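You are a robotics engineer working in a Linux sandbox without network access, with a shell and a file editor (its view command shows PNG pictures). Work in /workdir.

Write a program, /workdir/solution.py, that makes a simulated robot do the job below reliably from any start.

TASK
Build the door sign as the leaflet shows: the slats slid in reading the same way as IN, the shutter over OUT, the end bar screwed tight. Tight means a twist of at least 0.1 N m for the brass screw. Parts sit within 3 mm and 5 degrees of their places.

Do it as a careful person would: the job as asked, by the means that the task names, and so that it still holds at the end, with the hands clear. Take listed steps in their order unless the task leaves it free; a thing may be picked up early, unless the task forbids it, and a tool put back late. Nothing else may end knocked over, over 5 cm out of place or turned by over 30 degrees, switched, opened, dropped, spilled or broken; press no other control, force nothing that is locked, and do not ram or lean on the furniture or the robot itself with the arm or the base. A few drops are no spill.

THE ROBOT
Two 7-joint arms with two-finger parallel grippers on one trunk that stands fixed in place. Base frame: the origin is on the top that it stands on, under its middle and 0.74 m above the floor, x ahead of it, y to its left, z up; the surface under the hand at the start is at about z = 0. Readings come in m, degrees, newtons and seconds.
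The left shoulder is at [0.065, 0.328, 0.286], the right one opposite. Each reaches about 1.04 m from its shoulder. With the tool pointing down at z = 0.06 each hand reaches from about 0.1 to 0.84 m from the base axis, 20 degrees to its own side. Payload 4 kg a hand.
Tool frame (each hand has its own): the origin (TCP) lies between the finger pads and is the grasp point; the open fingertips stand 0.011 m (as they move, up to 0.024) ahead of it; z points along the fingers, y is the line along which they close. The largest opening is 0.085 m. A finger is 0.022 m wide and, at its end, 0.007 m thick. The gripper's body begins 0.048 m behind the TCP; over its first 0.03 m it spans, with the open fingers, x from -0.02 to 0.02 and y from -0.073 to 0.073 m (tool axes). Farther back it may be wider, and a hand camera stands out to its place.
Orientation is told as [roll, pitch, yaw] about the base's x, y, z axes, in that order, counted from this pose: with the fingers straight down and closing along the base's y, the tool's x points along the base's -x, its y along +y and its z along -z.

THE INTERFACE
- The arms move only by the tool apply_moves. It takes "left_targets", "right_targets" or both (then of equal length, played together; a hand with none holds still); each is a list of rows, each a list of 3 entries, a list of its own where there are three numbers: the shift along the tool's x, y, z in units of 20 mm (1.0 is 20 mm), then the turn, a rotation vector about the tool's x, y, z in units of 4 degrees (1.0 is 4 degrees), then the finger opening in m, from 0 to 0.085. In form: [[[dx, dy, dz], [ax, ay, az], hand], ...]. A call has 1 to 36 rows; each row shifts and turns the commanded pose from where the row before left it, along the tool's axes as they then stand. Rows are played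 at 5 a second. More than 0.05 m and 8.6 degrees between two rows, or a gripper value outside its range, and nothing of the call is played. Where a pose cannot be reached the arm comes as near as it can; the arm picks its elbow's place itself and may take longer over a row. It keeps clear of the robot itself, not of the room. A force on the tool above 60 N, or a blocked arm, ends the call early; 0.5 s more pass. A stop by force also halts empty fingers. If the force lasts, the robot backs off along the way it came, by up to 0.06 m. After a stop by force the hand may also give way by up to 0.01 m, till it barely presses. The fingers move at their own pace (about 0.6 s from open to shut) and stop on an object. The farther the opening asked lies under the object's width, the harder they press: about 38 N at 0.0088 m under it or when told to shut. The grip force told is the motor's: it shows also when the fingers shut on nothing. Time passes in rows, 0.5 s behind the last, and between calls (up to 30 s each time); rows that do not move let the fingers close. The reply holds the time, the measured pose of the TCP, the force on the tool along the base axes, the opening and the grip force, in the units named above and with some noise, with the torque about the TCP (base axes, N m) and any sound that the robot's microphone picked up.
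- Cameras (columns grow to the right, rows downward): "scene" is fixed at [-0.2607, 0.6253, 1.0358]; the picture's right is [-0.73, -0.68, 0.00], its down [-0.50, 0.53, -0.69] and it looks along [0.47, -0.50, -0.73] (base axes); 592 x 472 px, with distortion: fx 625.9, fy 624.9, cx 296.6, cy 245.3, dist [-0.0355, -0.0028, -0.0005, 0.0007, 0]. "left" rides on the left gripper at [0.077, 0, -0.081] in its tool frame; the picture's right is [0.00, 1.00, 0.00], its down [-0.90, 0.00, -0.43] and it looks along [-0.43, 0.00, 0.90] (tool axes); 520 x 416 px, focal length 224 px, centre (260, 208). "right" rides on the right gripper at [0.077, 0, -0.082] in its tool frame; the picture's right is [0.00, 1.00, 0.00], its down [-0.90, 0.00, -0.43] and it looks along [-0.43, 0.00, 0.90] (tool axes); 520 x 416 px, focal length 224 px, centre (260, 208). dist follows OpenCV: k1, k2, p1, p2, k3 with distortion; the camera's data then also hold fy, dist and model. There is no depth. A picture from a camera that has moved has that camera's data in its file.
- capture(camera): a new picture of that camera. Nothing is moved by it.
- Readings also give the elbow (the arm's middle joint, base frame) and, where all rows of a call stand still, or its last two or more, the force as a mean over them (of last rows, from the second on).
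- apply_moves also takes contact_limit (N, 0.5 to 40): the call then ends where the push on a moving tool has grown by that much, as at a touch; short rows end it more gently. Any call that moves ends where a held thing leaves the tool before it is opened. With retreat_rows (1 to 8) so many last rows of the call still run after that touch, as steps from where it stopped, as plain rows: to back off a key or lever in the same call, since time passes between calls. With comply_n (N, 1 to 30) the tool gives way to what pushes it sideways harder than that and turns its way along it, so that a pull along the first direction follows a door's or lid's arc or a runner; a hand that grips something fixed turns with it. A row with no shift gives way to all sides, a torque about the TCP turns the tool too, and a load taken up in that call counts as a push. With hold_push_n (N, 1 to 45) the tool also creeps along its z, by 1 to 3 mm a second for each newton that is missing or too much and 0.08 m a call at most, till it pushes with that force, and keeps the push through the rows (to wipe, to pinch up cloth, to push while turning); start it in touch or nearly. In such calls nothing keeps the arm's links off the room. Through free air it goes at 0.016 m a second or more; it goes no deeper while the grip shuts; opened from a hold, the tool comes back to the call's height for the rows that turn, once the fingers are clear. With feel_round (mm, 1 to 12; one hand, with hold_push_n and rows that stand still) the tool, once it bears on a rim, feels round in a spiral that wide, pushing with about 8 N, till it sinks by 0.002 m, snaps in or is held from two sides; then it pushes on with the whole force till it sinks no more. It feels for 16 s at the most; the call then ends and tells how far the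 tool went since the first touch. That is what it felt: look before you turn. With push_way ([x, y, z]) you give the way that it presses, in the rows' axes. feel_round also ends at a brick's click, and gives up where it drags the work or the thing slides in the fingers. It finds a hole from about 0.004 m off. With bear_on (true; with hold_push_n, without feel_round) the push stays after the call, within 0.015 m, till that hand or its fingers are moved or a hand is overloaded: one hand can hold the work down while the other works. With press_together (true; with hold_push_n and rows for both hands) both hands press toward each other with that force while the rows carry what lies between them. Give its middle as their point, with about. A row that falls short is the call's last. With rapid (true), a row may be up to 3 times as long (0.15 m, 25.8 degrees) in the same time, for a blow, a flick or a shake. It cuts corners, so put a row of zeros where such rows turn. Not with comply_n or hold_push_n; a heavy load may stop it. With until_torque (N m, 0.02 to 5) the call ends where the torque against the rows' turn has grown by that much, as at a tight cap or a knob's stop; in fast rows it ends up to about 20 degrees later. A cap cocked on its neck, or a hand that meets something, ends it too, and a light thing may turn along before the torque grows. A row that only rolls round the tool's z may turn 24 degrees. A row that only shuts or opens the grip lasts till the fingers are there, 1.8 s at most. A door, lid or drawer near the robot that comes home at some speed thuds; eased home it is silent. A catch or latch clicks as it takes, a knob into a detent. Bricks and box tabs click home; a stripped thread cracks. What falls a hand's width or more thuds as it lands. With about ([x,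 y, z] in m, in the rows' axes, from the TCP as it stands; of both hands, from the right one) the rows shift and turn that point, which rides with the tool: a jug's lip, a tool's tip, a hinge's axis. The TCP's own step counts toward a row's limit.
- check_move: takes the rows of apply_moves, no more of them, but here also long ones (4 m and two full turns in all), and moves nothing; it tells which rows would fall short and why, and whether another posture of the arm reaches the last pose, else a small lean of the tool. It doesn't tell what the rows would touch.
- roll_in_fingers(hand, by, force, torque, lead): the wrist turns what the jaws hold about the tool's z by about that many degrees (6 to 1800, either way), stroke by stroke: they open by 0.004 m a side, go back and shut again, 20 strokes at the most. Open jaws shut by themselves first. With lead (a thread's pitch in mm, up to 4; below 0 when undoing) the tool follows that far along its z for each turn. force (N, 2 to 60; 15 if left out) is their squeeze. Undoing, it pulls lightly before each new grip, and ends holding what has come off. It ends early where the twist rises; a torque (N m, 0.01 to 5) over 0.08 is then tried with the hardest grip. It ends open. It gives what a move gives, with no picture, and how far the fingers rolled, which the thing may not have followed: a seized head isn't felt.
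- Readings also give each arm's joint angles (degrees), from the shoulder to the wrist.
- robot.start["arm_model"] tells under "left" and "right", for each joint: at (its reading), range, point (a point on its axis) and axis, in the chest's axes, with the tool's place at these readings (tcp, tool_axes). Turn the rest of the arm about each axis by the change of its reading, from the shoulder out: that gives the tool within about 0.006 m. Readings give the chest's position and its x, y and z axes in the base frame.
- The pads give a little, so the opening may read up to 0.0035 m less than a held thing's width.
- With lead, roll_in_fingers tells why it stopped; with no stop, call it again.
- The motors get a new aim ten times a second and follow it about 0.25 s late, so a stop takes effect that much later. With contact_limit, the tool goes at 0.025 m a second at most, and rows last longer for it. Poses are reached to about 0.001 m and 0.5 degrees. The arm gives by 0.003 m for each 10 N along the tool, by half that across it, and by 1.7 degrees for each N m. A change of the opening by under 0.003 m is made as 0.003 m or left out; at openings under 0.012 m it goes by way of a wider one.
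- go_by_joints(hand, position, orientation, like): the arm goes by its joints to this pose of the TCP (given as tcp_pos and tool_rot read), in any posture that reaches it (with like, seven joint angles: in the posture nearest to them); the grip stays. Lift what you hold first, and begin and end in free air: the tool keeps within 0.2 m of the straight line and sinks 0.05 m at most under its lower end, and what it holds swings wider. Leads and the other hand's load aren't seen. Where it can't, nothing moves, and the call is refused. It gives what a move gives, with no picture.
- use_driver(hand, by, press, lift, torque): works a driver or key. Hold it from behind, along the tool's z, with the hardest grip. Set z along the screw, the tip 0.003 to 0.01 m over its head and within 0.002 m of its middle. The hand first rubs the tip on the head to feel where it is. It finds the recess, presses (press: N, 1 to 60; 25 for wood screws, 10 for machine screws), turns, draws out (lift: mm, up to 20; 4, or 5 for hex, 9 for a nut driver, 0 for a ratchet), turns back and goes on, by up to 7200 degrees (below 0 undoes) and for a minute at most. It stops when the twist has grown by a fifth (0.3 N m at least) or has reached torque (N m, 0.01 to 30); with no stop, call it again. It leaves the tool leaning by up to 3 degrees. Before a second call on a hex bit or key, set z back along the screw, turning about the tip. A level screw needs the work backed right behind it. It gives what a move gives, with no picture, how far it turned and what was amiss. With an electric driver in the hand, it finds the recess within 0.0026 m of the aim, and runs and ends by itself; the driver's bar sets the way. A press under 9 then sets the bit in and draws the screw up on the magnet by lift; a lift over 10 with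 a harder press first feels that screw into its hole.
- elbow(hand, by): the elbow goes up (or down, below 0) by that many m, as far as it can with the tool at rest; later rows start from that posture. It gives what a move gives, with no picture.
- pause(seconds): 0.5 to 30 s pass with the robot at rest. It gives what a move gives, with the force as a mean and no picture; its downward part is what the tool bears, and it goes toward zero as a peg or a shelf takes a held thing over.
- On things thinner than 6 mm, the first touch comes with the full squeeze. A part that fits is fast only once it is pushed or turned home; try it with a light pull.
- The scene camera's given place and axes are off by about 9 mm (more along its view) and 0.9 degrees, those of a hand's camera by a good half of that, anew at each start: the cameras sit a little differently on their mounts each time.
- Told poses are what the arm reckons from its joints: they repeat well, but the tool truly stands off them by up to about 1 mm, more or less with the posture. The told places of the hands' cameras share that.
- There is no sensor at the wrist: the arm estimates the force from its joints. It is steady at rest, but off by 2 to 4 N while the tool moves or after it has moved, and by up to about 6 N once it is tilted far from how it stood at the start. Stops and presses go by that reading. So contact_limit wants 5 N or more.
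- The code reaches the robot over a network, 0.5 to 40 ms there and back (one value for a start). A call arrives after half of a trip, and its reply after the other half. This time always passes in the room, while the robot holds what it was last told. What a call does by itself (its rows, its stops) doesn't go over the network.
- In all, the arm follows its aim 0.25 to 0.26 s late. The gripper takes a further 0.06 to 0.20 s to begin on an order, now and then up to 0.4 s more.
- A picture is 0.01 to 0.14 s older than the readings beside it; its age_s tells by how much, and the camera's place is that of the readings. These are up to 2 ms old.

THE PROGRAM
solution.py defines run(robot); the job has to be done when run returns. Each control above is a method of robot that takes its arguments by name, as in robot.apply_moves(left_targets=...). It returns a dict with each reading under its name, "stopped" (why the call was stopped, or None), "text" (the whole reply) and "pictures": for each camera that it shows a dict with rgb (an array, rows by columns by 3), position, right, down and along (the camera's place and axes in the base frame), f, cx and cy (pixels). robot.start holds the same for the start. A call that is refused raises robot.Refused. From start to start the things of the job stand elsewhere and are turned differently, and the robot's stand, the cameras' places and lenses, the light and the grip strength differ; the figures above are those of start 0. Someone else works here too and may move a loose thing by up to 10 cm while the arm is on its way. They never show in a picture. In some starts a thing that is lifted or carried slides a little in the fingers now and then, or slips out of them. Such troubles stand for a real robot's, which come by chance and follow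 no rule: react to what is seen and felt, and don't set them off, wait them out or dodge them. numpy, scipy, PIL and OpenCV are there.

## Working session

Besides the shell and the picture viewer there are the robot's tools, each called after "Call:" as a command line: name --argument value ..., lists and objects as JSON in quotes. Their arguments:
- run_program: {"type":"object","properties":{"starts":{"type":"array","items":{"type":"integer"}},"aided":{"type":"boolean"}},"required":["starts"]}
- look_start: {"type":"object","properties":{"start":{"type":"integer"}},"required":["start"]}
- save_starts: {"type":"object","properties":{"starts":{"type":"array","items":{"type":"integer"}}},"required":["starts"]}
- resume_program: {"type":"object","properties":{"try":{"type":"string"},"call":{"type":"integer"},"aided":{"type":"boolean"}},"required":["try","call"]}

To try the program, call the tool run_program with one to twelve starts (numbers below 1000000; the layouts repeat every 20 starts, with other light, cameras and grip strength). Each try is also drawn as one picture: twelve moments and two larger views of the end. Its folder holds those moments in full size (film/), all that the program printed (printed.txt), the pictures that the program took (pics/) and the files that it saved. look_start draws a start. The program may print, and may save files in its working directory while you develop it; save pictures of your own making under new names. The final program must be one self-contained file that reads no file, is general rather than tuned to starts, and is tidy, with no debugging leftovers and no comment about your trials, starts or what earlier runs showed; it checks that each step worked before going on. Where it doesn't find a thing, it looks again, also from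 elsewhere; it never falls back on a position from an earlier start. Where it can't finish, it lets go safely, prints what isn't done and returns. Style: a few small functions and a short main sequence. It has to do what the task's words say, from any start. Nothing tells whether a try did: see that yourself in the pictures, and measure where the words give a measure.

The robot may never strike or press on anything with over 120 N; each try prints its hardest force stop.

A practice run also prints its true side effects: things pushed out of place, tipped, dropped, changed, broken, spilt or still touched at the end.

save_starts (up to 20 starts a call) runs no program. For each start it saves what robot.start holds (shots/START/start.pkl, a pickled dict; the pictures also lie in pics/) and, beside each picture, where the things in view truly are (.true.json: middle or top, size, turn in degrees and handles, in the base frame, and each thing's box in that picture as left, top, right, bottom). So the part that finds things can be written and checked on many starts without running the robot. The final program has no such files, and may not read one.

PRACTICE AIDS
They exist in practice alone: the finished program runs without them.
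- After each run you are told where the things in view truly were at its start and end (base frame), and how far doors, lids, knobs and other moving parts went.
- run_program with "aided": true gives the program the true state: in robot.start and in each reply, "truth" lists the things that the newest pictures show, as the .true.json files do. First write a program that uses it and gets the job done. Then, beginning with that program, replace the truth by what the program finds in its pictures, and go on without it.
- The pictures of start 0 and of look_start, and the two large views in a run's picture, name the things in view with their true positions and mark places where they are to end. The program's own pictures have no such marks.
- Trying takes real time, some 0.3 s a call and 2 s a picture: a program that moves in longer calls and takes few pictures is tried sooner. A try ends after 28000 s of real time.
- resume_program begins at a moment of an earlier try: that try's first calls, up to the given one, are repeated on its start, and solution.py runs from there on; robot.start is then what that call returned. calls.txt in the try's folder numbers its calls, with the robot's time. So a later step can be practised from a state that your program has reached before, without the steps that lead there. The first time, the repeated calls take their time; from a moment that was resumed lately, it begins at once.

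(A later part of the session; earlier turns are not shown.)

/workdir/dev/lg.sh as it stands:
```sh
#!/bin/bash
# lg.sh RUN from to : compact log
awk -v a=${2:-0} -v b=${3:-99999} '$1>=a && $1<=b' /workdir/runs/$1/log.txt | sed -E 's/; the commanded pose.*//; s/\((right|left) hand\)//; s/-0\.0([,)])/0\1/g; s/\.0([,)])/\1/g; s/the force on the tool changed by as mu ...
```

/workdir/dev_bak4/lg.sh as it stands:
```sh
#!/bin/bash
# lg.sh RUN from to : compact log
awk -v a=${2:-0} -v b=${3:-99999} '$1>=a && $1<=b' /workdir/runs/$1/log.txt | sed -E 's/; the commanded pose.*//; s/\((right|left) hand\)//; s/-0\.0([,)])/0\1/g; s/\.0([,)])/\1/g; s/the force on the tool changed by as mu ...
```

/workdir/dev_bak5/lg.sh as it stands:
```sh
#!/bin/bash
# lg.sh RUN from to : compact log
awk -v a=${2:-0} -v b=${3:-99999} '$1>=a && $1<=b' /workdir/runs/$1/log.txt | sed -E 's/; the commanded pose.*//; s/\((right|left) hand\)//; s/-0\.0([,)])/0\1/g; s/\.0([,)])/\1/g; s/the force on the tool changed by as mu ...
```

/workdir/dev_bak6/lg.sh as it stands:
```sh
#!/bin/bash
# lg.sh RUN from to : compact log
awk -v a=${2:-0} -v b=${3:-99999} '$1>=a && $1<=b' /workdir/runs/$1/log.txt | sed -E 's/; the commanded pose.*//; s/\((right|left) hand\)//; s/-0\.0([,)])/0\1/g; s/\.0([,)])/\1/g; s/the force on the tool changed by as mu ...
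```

```bash
cd /workdir; tail -5 runs/042_start2/printed.txt | cut -c1-200; tail -4 runs/042_start2/log.txt | cut -c1-200; grep -c settled runs/042_start*/log.txt | tr '\n' ' '; echo; W=150 dev/lg.sh 042_start4 | grep -v -E "confirm|route|hole v" | awk '$1>120' | head -80
```

```text
  49  106    locate  [v44] board [0.199, 0.095] 0.15 0.05 -> True (191.6,96.1,0.0,42.7) true(4.5,-1.6,12.0,0.3) tilt0
  49  106    locate  [v47] board [0.192, 0.096] 0.15 0.05 -> True (195.0,102.0,0.0,42.5) true(-1.9,-3.7,12.0,0.5) tilt0
  49  106    locate  [v49] board [0.195, 0.102] 0.15 0.05 -> True (191.4,93.7,0.0,42.6) true(6.3,0.0,12.0,0.4) tilt0
  49  106   calibrate -> [5] [1.512, -2.279, -5.162, -1.543, -7.226, 5.038](197.6,98.8,0.0,43.0) true(-1.7,0.5,12.0,0.0) tilt0
runs/042_start1/log.txt:34 runs/042_start10/log.txt:52 runs/042_start12/log.txt:167 runs/042_start14/log.txt:16 runs/042_start17/log.txt:26 runs/042_start19/log.txt:25 runs/042_start2/log.txt:0 runs/042_start4/log.txt:75 runs/042_start5/log.txt:112 runs/042_start6/log.txt:13 runs/042_start7/log.txt:8 runs/042_start9/log.txt:13 
127 230 follow [v127] OK s0.95 (211.5,130.1,0,-104.9) true(-0.1,0.5,12,-0.1) tilt0
127 230 inspect 0.0593 0.03575 -> v127 na(-21,35.8,22,0)
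127 230 start_in_track hours slat 0 0.0005
127 230 fetch hours slat [(145.3,0,44.5,180)]
127 230 pick R hours slat (0,0,28,180)
129 232 locate [v129] hours slat [0.38, 0.181] 0.13 OK (379.8,181.3,0,-86.9) true(1.4,0.2,6,-0.1) tilt0
134 237 pick OK 
134 237 carry R (168.9,-29.5,17.6,-104.9)
136 242 carry OK 
137 242 steady R v137 NO [[-0.25, 0.97], [-1, 0.99], [-1.75, 0.97], [-2, 0.98], [-2.5, 0.95]] true(1,0.1,3.9,-0.1) tilt 0
137 242 put_aside R
137 242 carry R (391.4,189.8,0,-120)
140 248 settled [-1.107, -0.04, -1.799]
140 248 carry OK 
140 248 lower R (391.4,189.8,0,-120)
142 251 touch r [0.3, 0.4, 4.8] tip 8.1 w24.8
144 253 pick R hours slat (0,0,28,180)
147 255 locate [v147] hours slat [0.391, 0.19] 0.13 OK (392.1,189.5,0,-119.8) true(0.4,0.2,6,-0.2) tilt0
152 260 pick OK 
152 260 carry R (168.7,-29.1,17,-105)
154 266 carry OK 
155 266 steady R v155 OK [[0, 0.98], [0, 1.0], [0, 0.96], [0, 0.99], [-0.25, 0.95]] true(1.2,0.7,5.4,0) tilt 0
155 266 fetch -> [R,(145.3,0,16.5,0)] 
158 270 settled [0.329, -0.078, 2.2]
158 270 put_aside R
158 270 carry R (391.5,189.8,0,-120)
160 273 ! r wanted (391.1,189.2,65.7,60) at (214.4,41.4,65.6,71.6) w0.0 stopped in row 4 : the held thing left the tool
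161 274 find hours slat
171 284 follow [v165,v168,v171] OK s0.88 (211,129.7,0,-105) true(-0.6,0.9,12,0) tilt0
171 284 locate [v165,v168,v171] hours slat [0.214, 0.041] 0.25 0.22 True OK (198.7,10.6,13.8,-107.0 p-11) true(-0.6,-0.5,7.3,-0.0 p11) tilt12
171 284 carry NO 
171 284 start_in_track hours slat 0 0.0005
171 284 fetch hours slat [(145.3,0,44.5,180)]
171 284 detour hours slat [(145.3,0,44.5,180)] -> [0.4377,L,(0,0,28,0),(361,69.7,0,-120)] 
171 284 pick L hours slat (0,0,28,0)
177 301 settled [-0.845, -1.506, -0.8]
184 310 pick OK 
184 310 carry L (361,69.7,0,-120)
186 315 carry OK 
186 315 lower L (361,69.7,0,-120)
190 320 pick R hours slat (0,0,28,180)
198 341 locate [v198] hours slat [0.361, 0.07] 0.13 OK (360.9,67.6,0,-120) true(0.9,-0.5,6,0) tilt0
203 346 pick OK 
203 346 carry R (168.3,-30.6,16.2,-105)
205 350 carry OK 
206 350 steady R v206 NO [[0, 0.98], [-2, 0.99], [-3, 0.96], [-4, 0.98], [-4.75, 0.94]] true(0.7,0.4,2.6,0.2) tilt 0
206 350 put_aside R
206 350 carry R (361.6,70.1,0,-120)
208 355 carry OK 
208 355 lower R (361.6,70.1,0,-120)
211 359 settled [0.593, 1.053, 2.7]
213 362 settled [0.393, 0.953, 2.7]
214 363 pick R hours slat (0,0,28,180)
216 364 locate [v216] hours slat [0.362, 0.07] 0.13 OK (362.2,70.5,0,-120) true(0.5,0,6,0) tilt0
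221 369 pick OK 
221 369 carry R (168.7,-29.7,16.6,-105)
223 372 ! r wanted (168.7,-29.5,65.9,75) at (271.4,39.1,66.3,66) w0.0 stopped in row 5 : the held thing left the tool
224 373 find hours slat
234 383 follow [v228,v231,v234] OK s0.85 (211.7,129.9,0,-105) true(-0.2,0.3,12,0) tilt0
234 383 locate [v228,v231,v234] hours slat [0.271, 0.039] 0.25 0.22 True OK (300.2,56.2,0,-113.5) true(0.7,-1,6,0.5) tilt0
234 383 carry NO 
234 383 pick R hours slat (0,0,28,180)
236 389 locate [v236] hours slat [0.3, 0.056] 0.13 OK (299.9,56.9,0,-113.4) true(1.2,-0.5,6,0.4) tilt0
241 394 pick OK 
241 394 carry R (169.2,-29.3,16.2,-105)
243 398 ! r wanted (169,-29.8,66.5,75) at (215.2,8.7,66.2,70.7) w0.0 stopped in row 5 : the held thing left the tool
244 399 find hours slat
254 409 follow [v248,v251,v254] OK s0.83 (211.2,129.7,0,-105.1) true(-0.5,0.7,12,0.1) tilt0
254 409 locate [v248,v251,v254] hours slat [0.215, 0.009] 0.25 0.22 True OK (285,31.7,8.3,-126.6) true(-0.9,0.6,-1.3,-0.4) tilt174
254 409 carry NO 
254 409 detour hours slat [(145.3,0,44.5,180)] -> [0.2424,L,(0,0,28,180),(361.2,69.7,0,-120)] 
254 409 pick L hours slat (0,0,28,180)
259 426 settled [-1.358, -1.669, -0.1]
261 429 settled [-1.473, -2.531, -0.3]
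263 432 settled [-1.445, -2.566, -0.089]
264 432 pick NO 
264 432 detour hours slat [(145.3,0,44.5,180)] -> [0.2484,L,(0,0,28,180),(361.2,69.7,0,-120)] 
264 432 pick L hours slat (0,0,28,180)
266 440 settled [-1.352, -3.672, 0.51]
269 442 settled [-0.944, -3.12, 0.211]
```

```bash
cd /workdir; cat runs/042_start2/printed.txt | tail -5 | cut -c1-200; ls -la runs/042_start2 | head; for r in runs/036_* runs/042_*; do echo -n "$(basename $r): carries $(grep -c ' carry  [LR]' $r/log.txt) slid $(grep -c 'steady.*-> False' $r/log.txt) drops: "; awk '/left the tool/{f=1} f&&/locate.*0.25 0.22 True/{match($0,/\] (name slat|hours slat|shutter|end bar|screw) \[/); n=substr($0,RSTART+2,2); match($0,/tilt[-0-9]+/); printf "%s:%s%s ", n, substr($0,RSTART+4,RLENGTH-4), ($0~/-> False/?"?":""); f=0}' $r/log.txt; echo; done
```

```text
total 1536
drwxr-xr-x   4 agent agent    4096 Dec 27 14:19 .
drwxr-xr-x 101 agent agent    4096 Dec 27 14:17 ..
-rw-r--r--   1 agent agent    1010 Jan  1  1970 calls.txt
drwxr-xr-x   2 agent agent    4096 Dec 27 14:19 film
-rw-r--r--   1 agent agent 1441098 Jan  1  1970 film.png
-rw-r--r--   1 agent agent    1669 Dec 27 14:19 log.txt
drwxr-xr-x   2 agent agent    4096 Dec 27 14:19 pics
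-rw-r--r--   1 agent agent       0 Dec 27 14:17 printed.txt
-rw-r--r--   1 agent agent   68761 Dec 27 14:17 solution.py
036_start1: carries 0 slid 0 drops: 
036_start13: carries 9 slid 1 drops: ho:0 
036_start16: carries 6 slid 0 drops: 
036_start18: carries 6 slid 0 drops: 
036_start19: carries 2 slid 0 drops: 
036_start2: carries 10 slid 0 drops: 
036_start4: carries 21 slid 1 drops: sh:0 sh:0 sh:0 
036_start9: carries 11 slid 1 drops: na:8 ho:0 sh:0 sc:82 
042_start1: carries 6 slid 0 drops: 
042_start10: carries 8 slid 0 drops: 
042_start12: carries 31 slid 1 drops: en:0 en:0 sc:82 sc:82 sc:82 sc:82 
042_start14: carries 12 slid 1 drops: 
042_start17: carries 11 slid 1 drops: ho:0 en:0 
042_start19: carries 7 slid 1 drops: 
042_start2: carries 0 slid 0 drops: 
042_start4: carries 12 slid 2 drops: ho:12 ho:0 ho:174 
042_start5: carries 37 slid 5 drops: na:0 na:0 na:0 na:0 na:7 na:7 en:90 en:90 en:90 en:90 
042_start6: carries 10 slid 2 drops: 
042_start7: carries 6 slid 0 drops: 
042_start9: carries 11 slid 2 drops: na:7 na:0 na:0 
```

```bash
cd /workdir; W=150 dev/lg.sh 042_start5 | grep -v -E "confirm|route|hole v|settled|follow" | awk '/set_bar/{f=1} f' | head -50; echo ======; W=150 dev/lg.sh 042_start9 | grep -v -E "route|hole v|settled|follow" | awk '/stand_screw/{f=1} f' | head -50
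```

```text
491 808 set_bar end bar
491 808 fetch end bar [(70,0,51.9,-90),(70,0,51.9,90)] 0.0103
491 808 pick R end bar (0,0,36.2,0)
502 836 locate [v502] end bar [0.427, -0.328] 0.13 OK (427.8,-328.4,0,47.5) true(-0.3,-0.6,8,179.5) tilt0
507 841 pick OK 
507 841 carry R (266.9,-68.8,16.3,100)
510 848 carry OK 
511 848 steady R v511 NO [[-1.75, 0.94], [-5, 0.13], [-1.5, 0.9], [-1.5, 0.17], [-0.75, 0.84]] true(0.2,-0.4,7.4,180) tilt 1
511 848 put_aside R
511 848 carry R (419.7,-326.4,0,-120)
514 859 carry OK 
514 859 lower R (419.7,-326.4,0,-120)
518 864 pick R end bar (0,0,36.2,180)
521 872 locate [v521] end bar [0.42, -0.326] 0.13 OK (419.3,-325.6,0,-119.7) true(0.5,0,8,179.7) tilt0
528 879 pick OK 
528 879 carry R (268.4,-71.5,17.7,-80)
530 884 ! r wanted (268.3,-70.8,60.3,100) at (401.3,-128.5,57.8,88.2) w0.0 stopped in row 11 : the held thing left the tool
531 885 find end bar
541 896 locate [v535,v538,v541] end bar [0.401, -0.129] 0.25 0.22 True OK (386.4,-158.3,0,-97.6) true(-0.4,0.6,9,-175.4) tilt90
541 896 carry NO 
541 896 pick R end bar (0,0,36.2,180)
543 903 locate [v543] end bar [0.386, -0.158] 0.13 OK (386.9,-159,0,-97.2) true(-1,0,9,-175.8) tilt90
548 908 pick OK 
548 908 carry R (266.5,-71.1,15.2,-80.2)
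550 912 carry OK 
551 912 steady R v551 OK [[-0.5, 0.95], [1, 0.13], [-4, 0.21], [-8, 0.18], [0, 0.7]] true(-2.4,-0.1,8.4,155.5) tilt 90
551 912 fetch -> [R,(70,0,15.7,-90)] 
554 917 feel 0.04
558 922 touch r [0.2, 0.6, 8.3] tip 30.3 w0.0
559 923 feel -> 0.03028 
559 923 lift_out end bar
563 927 inspect 0.07 0 -> v563 na(-20,36,22,0) ho(-20.2,0.5,22,0) sh(-60,-35.1,27,180) en(69.7,3.9,22,0)
566 934 put_aside R
566 934 carry R (238.6,64.4,0,180)
568 940 carry OK 
568 940 lower R (238.6,64.4,0,180)
572 945 fetch end bar [(70,0,51.9,-90),(70,0,51.9,90)] 0.0103
572 945 pick R end bar (0,0,36.2,0)
574 946 locate [v574] end bar [0.239, 0.064] 0.13 OK (236,63.9,0,179.8) true(1,-0.1,9,0.2) tilt90
579 951 pick OK 
579 951 carry R (267.4,-71,15.6,100.1)
580 952 ! r wanted (237.3,63.8,62.4,179.8) at (236.9,64,63.3,-179.9) w0.0 stopped in row 5 : the held thing left the tool
581 953 find end bar
591 966 locate [v585,v588,v591] end bar [0.237, 0.064] 0.25 0.22 True OK (236.5,73.7,0,170.6) true(-0.6,0.6,9,-27.6) tilt90
591 966 carry NO 
591 966 pick R end bar (0,0,36.2,0)
593 975 locate [v593] end bar [0.236, 0.074] 0.13 OK (238,73,0,170.8) true(1,0.2,9,-27.8) tilt90
598 980 pick OK 
598 980 carry R (267.6,-71.6,14.4,100)
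600 984 ! r wanted (267.4,-70.1,63.5,100) at (267,-65.9,64.4,101.7) w0.0 stopped in row 10 : the held thing left the tool
======
250 427 stand_screw screw
250 427 fetch screw [7] 0.026
250 427 pick R screw (-11.5,0,25,0.0 p50)
261 452 locate [v261] screw [0.442, -0.009] 0.13 OK (442.3,-7.4,0,91.6) true(-1.6,0.1,4,-63.6) tilt82
261 452 confirm v261 screw OK s0.89 (442.4,-7.4,0,91.7) true(-1.6,0.1,4,-63.7) tilt82
264 455 confirm v264 screw OK s0.86 (442,-8.2,0,91.2) true(-0.8,-0.3,4,-63.2) tilt82
269 462 confirm v269 screw NO s0.00 (442.1,-8.2,0,90.6) true(-0.8,-0.1,4,-64.6) tilt83
269 462 pick OK 
269 462 carry R (262.5,60.9,47.2,134.4 p-82)
273 469 carry OK 
274 469 confirm v274 board OK s0.88 (194.9,1.9,0,44.5) true(-0.6,-0.7,12,0.5) tilt0
274 469 steady R v274 NO [27.6,26.2][[0, 0.74], [0, 0.79], [0.25, 0.52], [-0.25, 0.44], [-0.25, 0.72]] true(9.9,-0.3,4.3,-26.8 p47) tilt 33
274 469 put_aside R
274 469 carry R (464.9,91.9,0,-60)
278 478 ! r wanted (458.1,103.8,70.1,-60) at (378.5,103.3,67.5,7.2) w10.5 None [90, 85, 102, 87, 94, -103, -175]
278 478 carry OK 
278 478 lower R (464.9,91.9,0,-60)
280 480 ! r wanted (458.1,103.8,46.3,-60.0 p50) at (378.4,103.4,67.5,7.3) w10.5 None [90, 85, 103, 87, 94, -103, -176]
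282 482 pick R screw (-11.5,0,25,0.0 p50)
285 486 ! r wanted (459.2,101.9,110,-60.0 p50) at (377.5,102.4,99.3,7.2) w60.7 None [89, 86, 109, 86, 93, -109, -175]
285 486 find screw
291 493 ! r wanted (464.9,91.9,200,-13.8) at (464,89.7,199.8,9.8) w85.3 None [75, 78, 115, 66, 92, -118, -175]
294 496 ! r wanted (464.9,91.9,200,-73.8) at (464,89,199.4,9.4) w85.3 None [75, 78, 115, 67, 92, -117, -176]
294 496 locate [v289] screw [0.465, 0.092] 0.25 0.22 True OK (351.6,101.4,0,6.2) true(0.5,0.4,4,-63.2) tilt82
294 496 pick NO 
294 496 pick R screw (-11.5,0,25,0.0 p50)
297 501 ! r wanted (340.2,100.1,110,6.2 p50) at (407.9,97,159.6,8.2 p22) w60.5 None [99, 86, 118, 98, 94, -96, -171]
297 501 find screw
302 508 ! r wanted (351.6,101.4,200,-4.1) at (352,100.4,199.7,8) w85.3 None [91, 78, 116, 82, 100, -117, -175]
304 509 ! r wanted (351.6,101.4,200,-64.1) at (352,99.5,199.9,7.5) w85.3 None [90, 78, 116, 82, 100, -117, -176]
304 509 locate [v301] screw [0.352, 0.101] 0.25 0.22 True OK (352.7,102.1,0,5) true(-0.6,0,4,-62) tilt82
304 509 pick NO 
304 509 pick R screw (-11.5,0,25,0.0 p50)
307 514 ! r wanted (341.2,101.1,110,5.0 p50) at (349.2,99.5,178.6,6.9 p12) w60.5 None [100, 80, 117, 94, 101, -104, -175]
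307 514 find screw
312 520 ! r wanted (352.7,102.1,200,-4.1) at (352.7,100.9,199.6,8.3) w85.3 None [90, 78, 116, 82, 100, -117, -175]
315 523 ! r wanted (352.7,102.1,200,-64.1) at (352.3,100,199.4,8.3) w85.3 None [91, 78, 116, 82, 100, -117, -175]
315 523 locate [v311] screw [0.353, 0.102] 0.25 0.22 True OK (352.5,102.1,0,4.9) true(-0.5,0,4,-61.9) tilt82
315 523 pick NO 
315 523 pick R screw (-11.5,0,25,0.0 p50)
318 529 ! r wanted (341,101.1,110,4.9 p50) at (350.3,100.4,178.6,7.7 p12) w60.5 None [101, 79, 115, 93, 102, -102, -175]
318 529 find screw
323 535 ! r wanted (352.5,102.1,200,-4.1) at (352.3,100.9,199.5,8.1) w85.3 None [91, 78, 117, 82, 100, -117, -176]
326 538 ! r wanted (352.5,102.1,200,-64.1) at (352.3,99.8,199.4,7.7) w85.3 None [91, 78, 117, 82, 100, -117, -176]
326 538 locate [v322] screw [0.352, 0.102] 0.25 0.22 True OK (353.1,102.4,0,4.1) true(-1.1,-0.1,4,-61.1) tilt82
326 538 pick NO 
326 538 pick R screw (-11.5,0,25,0.0 p50)
329 543 ! r wanted (341.6,101.6,110,4.1 p50) at (350.1,99.4,177.7,6.9 p12) w60.5 None [100, 81, 117, 94, 101, -104, -175]
329 543 find screw
334 549 ! r wanted (353.1,102.4,200,-4.1) at (352.4,100.7,199.4,8.2) w85.3 None [91, 78, 116, 82, 100, -117, -175]
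```

```bash
cd /workdir; wc -l dev/p*.py; cat dev/p1_arm.py
```

```text
  230 dev/p1_arm.py
  306 dev/p2_see.py
  105 dev/p3_bench.py
  320 dev/p4_hands.py
  213 dev/p5_job.py
 1174 total
from collections import namedtuple
from contextlib import suppress
from itertools import product

import cv2
import numpy as np
from scipy.optimize import least_squares
from scipy.spatial.transform import Rotation

UPPER_ARM, FOREARM, HAND, SHOULDER_Z = 0.4208, 0.3143, 0.310, 0.286

# The board's frame: x runs as the words read, from the closed end to the mouth; z = 0 is the bench.
TRACK, CLOSED_END, MOUTH, HOLE = 0.03575, -0.0993, 0.060, 0.070
POCKET_FLOOR, FACE, BAR_TOP = 0.0103, 0.016, 0.026
# The twist that the screw has to withstand: 0.1 N m and a margin for the error of the reading.
TEST_TORQUE = 0.12


class Unfinished(Exception):
    """The job cannot go on."""


def frame(x=0.0, y=0.0, z=0.0, yaw=0.0):
    """A level pose as a 4 x 4 matrix."""
    c, s = np.cos(np.radians(yaw)), np.sin(np.radians(yaw))
    return np.array([[c, -s, 0, x], [s, c, 0, y], [0, 0, 1, z], [0, 0, 0, 1.0]])


def pitch(angle):
    """A turn about y that dips the x axis."""
    c, s = np.cos(np.radians(angle)), np.sin(np.radians(angle))
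    return np.array([[c, 0, s, 0], [0, 1, 0, 0], [-s, 0, c, 0], [0, 0, 0, 1.0]])


def pointing(lean=0.0):
    """The tool pointing down with its camera on the +x side, the fingers leaning that way."""
    return pitch(-lean) @ np.diag([1.0, -1.0, -1.0, 1.0])


def moved(pose, points):
    """The points carried by a pose, or by each of a stack of poses."""
    return np.asarray(points) @ pose[..., :3, :3].swapaxes(-1, -2) + (pose[:, None, :3, 3] if pose.ndim > 2 else pose[:3, 3])


def wrap(angle):
    return (angle + 180) % 360 - 180


def bearing(vector):
    return np.degrees(np.arctan2(vector[1], vector[0]))


def heading(pose):
    return bearing(pose[:2, 0])


def line(start, goal, pace):
    """Poses in a straight line up to the goal, at most `pace` metres apart and with turns that fit into a row."""
    shift = (goal - start)[:3, 3]
    turn = Rotation.from_matrix(start[:3, :3].T @ goal[:3, :3]).as_rotvec()
    count = int(max(np.linalg.norm(shift) / pace, np.linalg.norm(turn) / min(4 * pace, 0.145))) + 1
    poses = [frame(*start[:3, 3] + shift * step / count) for step in range(1, count + 1)]
    for step, pose in enumerate(poses, 1):
        pose[:3, :3] = start[:3, :3] @ Rotation.from_rotvec(turn * step / count).as_matrix()
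    return poses


def fingertip(opening):
    """How far the fingertips stand ahead of the TCP."""
    return 0.0106 + 0.057 * (np.sqrt(1 - (0.65 - (0.085 - opening) / 0.114) ** 2) - 0.76)


class Arm:
    def __init__(self, robot, side):
        self.robot, self.side = robot, side
        self.sign = 1 if side == "left" else -1
        self.base = np.array(robot.start["arm_model"][side]["point"][0][:2])
        self.note(robot.start)
        self.aim, self.opening = self.pose, 0.085
        camera = robot.start["pictures"][side]
        self.lever = np.array([camera["right"], camera["down"], camera["along"]]) @ (camera["position"] - self.pose[:3, 3])
        self.mount = np.zeros(6)
        self.parked, self.adrift, self.knocks = False, False, 0
        self.load = self.held = self.reference = None

    def note(self, reply):
        self.reply, self.stopped = reply, reply["stopped"]
        self.width = reply[self.side + "_grip_width"]
        self.pose = frame(*reply[self.side + "_tcp_pos"])
        turn = Rotation.from_euler("xyz", reply[self.side + "_tool_rot"], degrees=True)
        self.pose[:3, :3] = turn.as_matrix() @ np.diag([-1.0, 1.0, -1.0])

    def joints(self, pose):
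        """Joint angles that reach the pose with the elbow straight up, or None."""
        span = moved(pose, [0, 0, -HAND]) - [*self.base, SHOULDER_Z]
        length = np.linalg.norm(span)
        if not 0.245 < length < 0.725:
            return None
        elbow = np.arccos((length**2 - UPPER_ARM**2 - FOREARM**2) / (2 * UPPER_ARM * FOREARM))
        shoulder = np.arccos(span[2] / length) - np.arcsin(FOREARM * np.sin(elbow) / length)
        swing = np.arctan2(span[1], span[0])
        wrist = Rotation.from_euler("ZY", [swing, shoulder + elbow]).as_matrix().T @ pose[:3, :3]
        roll, bend = np.arctan2(wrist[1, 2], wrist[0, 2]), np.arccos(np.clip(wrist[2, 2], -1, 1))
        twist = np.arctan2(-wrist[2, 1], wrist[2, 0])
        return np.degrees([swing, shoulder, 0, elbow, roll, bend, twist]) * [-self.sign, 1, 1, 1, self.sign, 1, self.sign]

    def strain(self, *poses):
        """0 where the arm reaches all poses at ease, more towards its limits, inf beyond them."""
        worst = 0.0
        for pose in poses:
            q = self.joints(pose)
            if q is None or not 2 < q[5] < 112 or abs(q[4]) > 95 or abs(q[6]) > 168:
                return np.inf
            off_post = np.linalg.norm(np.linspace(self.base, moved(pose, [0, 0, -HAND])[:2], 20), axis=1).min()
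            worst = max(worst, (abs(q[6]) - 115) / 30, (q[3] - 130) / 20, (35 - q[3]) / 20, (0.09 - off_post) * 60)
        return worst

    def play(self, poses, **options):
        """Moves through the poses; tells whether the hand got to the last one."""
        rows = []
        for goal in poses:
            for pose in line(self.aim, goal, 0.048):
                step = np.linalg.inv(self.aim) @ pose
                turn = Rotation.from_matrix(step[:3, :3]).as_rotvec(degrees=True)
                rows.append([(step[:3, 3] / 0.02).tolist(), (turn / 4).tolist(), self.opening])
                self.aim = pose
        for first in range(0, len(rows), 36):
            self.note(self.robot.apply_moves(**{self.side + "_targets": rows[first:first + 36]}, **options))
            if self.stopped:
                break
        if not self.stopped and np.linalg.norm((self.aim - self.pose)[:3, 3]) > 0.002:
            self.note(self.robot.apply_moves(**{self.side + "_targets": [[[0, 0, 0], [0, 0, 0], self.opening]] * 5}))
        miss = np.linalg.inv(self.aim) @ self.pose
        arrived = np.linalg.norm(miss[:3, 3]) < 0.005 and np.trace(miss[:3, :3]) > 2.997
        if self.stopped or not arrived:
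            self.aim, self.adrift = self.pose.copy(), True
        if "row's line" in str(self.stopped):
            self.aim[:3, :3] = poses[-1][:3, :3]
        if "passed its limit" in str(self.stopped):
            self.knocks += 1
            if self.knocks > 1:
                raise Unfinished("something unseen is in the " + self.side + " arm's way")
        return arrived and not self.stopped

    def slide(self, goal, pace=0.03, **options):
        """Goes in a straight line, by at most `pace` metres a row."""
        return self.play(line(self.aim, goal, pace) + [goal], **options)

    def polar(self, pose):
        """Radius, azimuth, height, twist and lean of a tool pose, as seen from the arm's base."""
        out = pose[:2, 3] - self.base
        lean = np.degrees(np.arcsin(pose[2, 0]))
        return np.array([np.linalg.norm(out), bearing(out), pose[2, 3], wrap(heading(pose) - bearing(out)), lean])

    def at(self, radius, azimuth, height, twist, lean=0.0):
        return frame(*self.base, height, azimuth) @ frame(radius, yaw=twist) @ pointing(lean)

    def sweep(self, goal, pace, bow=np.zeros(5)):
        """Poses that swing round the base to the goal, so that the wrist never has to pass its stop."""
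        start, end = self.polar(self.aim), self.polar(goal)
        most = abs(end - start) + 4 * abs(bow)
        length = np.linalg.norm([most[0], np.radians(most[1]) * max(start[0], end[0]), most[2]])
        turn = np.hypot(abs((end - start)[[1, 3]].sum()) + 4 * abs(bow[[1, 3]].sum()), most[4])
        shares = np.linspace(0, 1, int(max(length / pace, turn / 7.5)) + 2)[1:]
        return np.array([self.at(*start + (end - start) * t + 4 * t * (1 - t) * bow) for t in shares])

    def travel(self, goal, bow=np.zeros(5)):
        return self.play([*self.sweep(goal, 0.04, bow), goal])

    def grip(self, opening):
        self.opening = opening
        return self.play([self.aim])

    def release(self):
        self.grip(self.load.width + 0.011)
        self.load = None

    def squared(self, pose, grip):
        """Where a thing that lay at the pose is once the fingers have centred it and turned it square."""
        square = frame(yaw=heading(self.pose) - heading(pose @ grip)) @ pose
        square[:3, 3] = pose[:3, 3]
        return square @ frame(0, square[:3, 1] @ (self.pose - square)[:3, 3])

    def lifted(self, tool, height):
        """The tool pose shifted so that the lowest point of its load is at the height."""
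        return frame(z=height - moved(tool @ self.held, self.load.corners)[:, 2].min()) @ tool

    def tool_for(self, pose):
        """Where the tool has to be for its load to be at the pose."""
        return pose @ np.linalg.inv(self.held)

    def rise(self, height):
        if self.aim[2, 3] < height - 0.005:
            self.slide(frame(z=height - self.aim[2, 3]) @ self.aim, 0.02)

    def jump(self, goal, joints):
        """Goes by the joints, after which the pose that later rows start from is known exactly."""
        angles = Rotation.from_matrix(goal[:3, :3] @ np.diag([-1.0, 1.0, -1.0])).as_euler("xyz", degrees=True)
        self.note(self.robot.go_by_joints(hand=self.side, position=goal[:3, 3].tolist(), orientation=angles.tolist(), like=list(joints)))
        self.aim, self.adrift = goal, False

    def anchor(self):
        """Makes the commanded pose known again after a stop."""
        if self.adrift:
            with suppress(self.robot.Refused):
                self.jump(self.pose, self.reply[self.side + "_joint angles"])

    def untangle(self):
        """Goes from the starting posture to one with the elbow up, above the same part of the bench."""
        radius, azimuth = self.polar(self.aim)[:2]
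        goal = self.at(min(radius, 0.42), azimuth, 0.33, 0)
        self.jump(goal, self.joints(goal).tolist())

    def park(self):
        """Folds the arm close to its base and swings it aside."""
        if not self.parked:
            azimuth = self.polar(self.aim)[1]
            self.rise(0.12)
            self.anchor()
            self.travel(self.at(0.28, azimuth, 0.22, 90 * self.sign))
            self.travel(self.at(0.175, azimuth, 0.22, 90 * self.sign))
            self.travel(self.at(0.175, 90 * self.sign, 0.22, 90 * self.sign))
            self.parked = True

    def unpark(self, goal):
        if self.parked:
            azimuth = self.polar(goal)[1]
            self.travel(self.at(0.175, azimuth, 0.22, 90 * self.sign))
            self.travel(self.at(0.28, azimuth, 0.22, 90 * self.sign))
            self.parked = False
```

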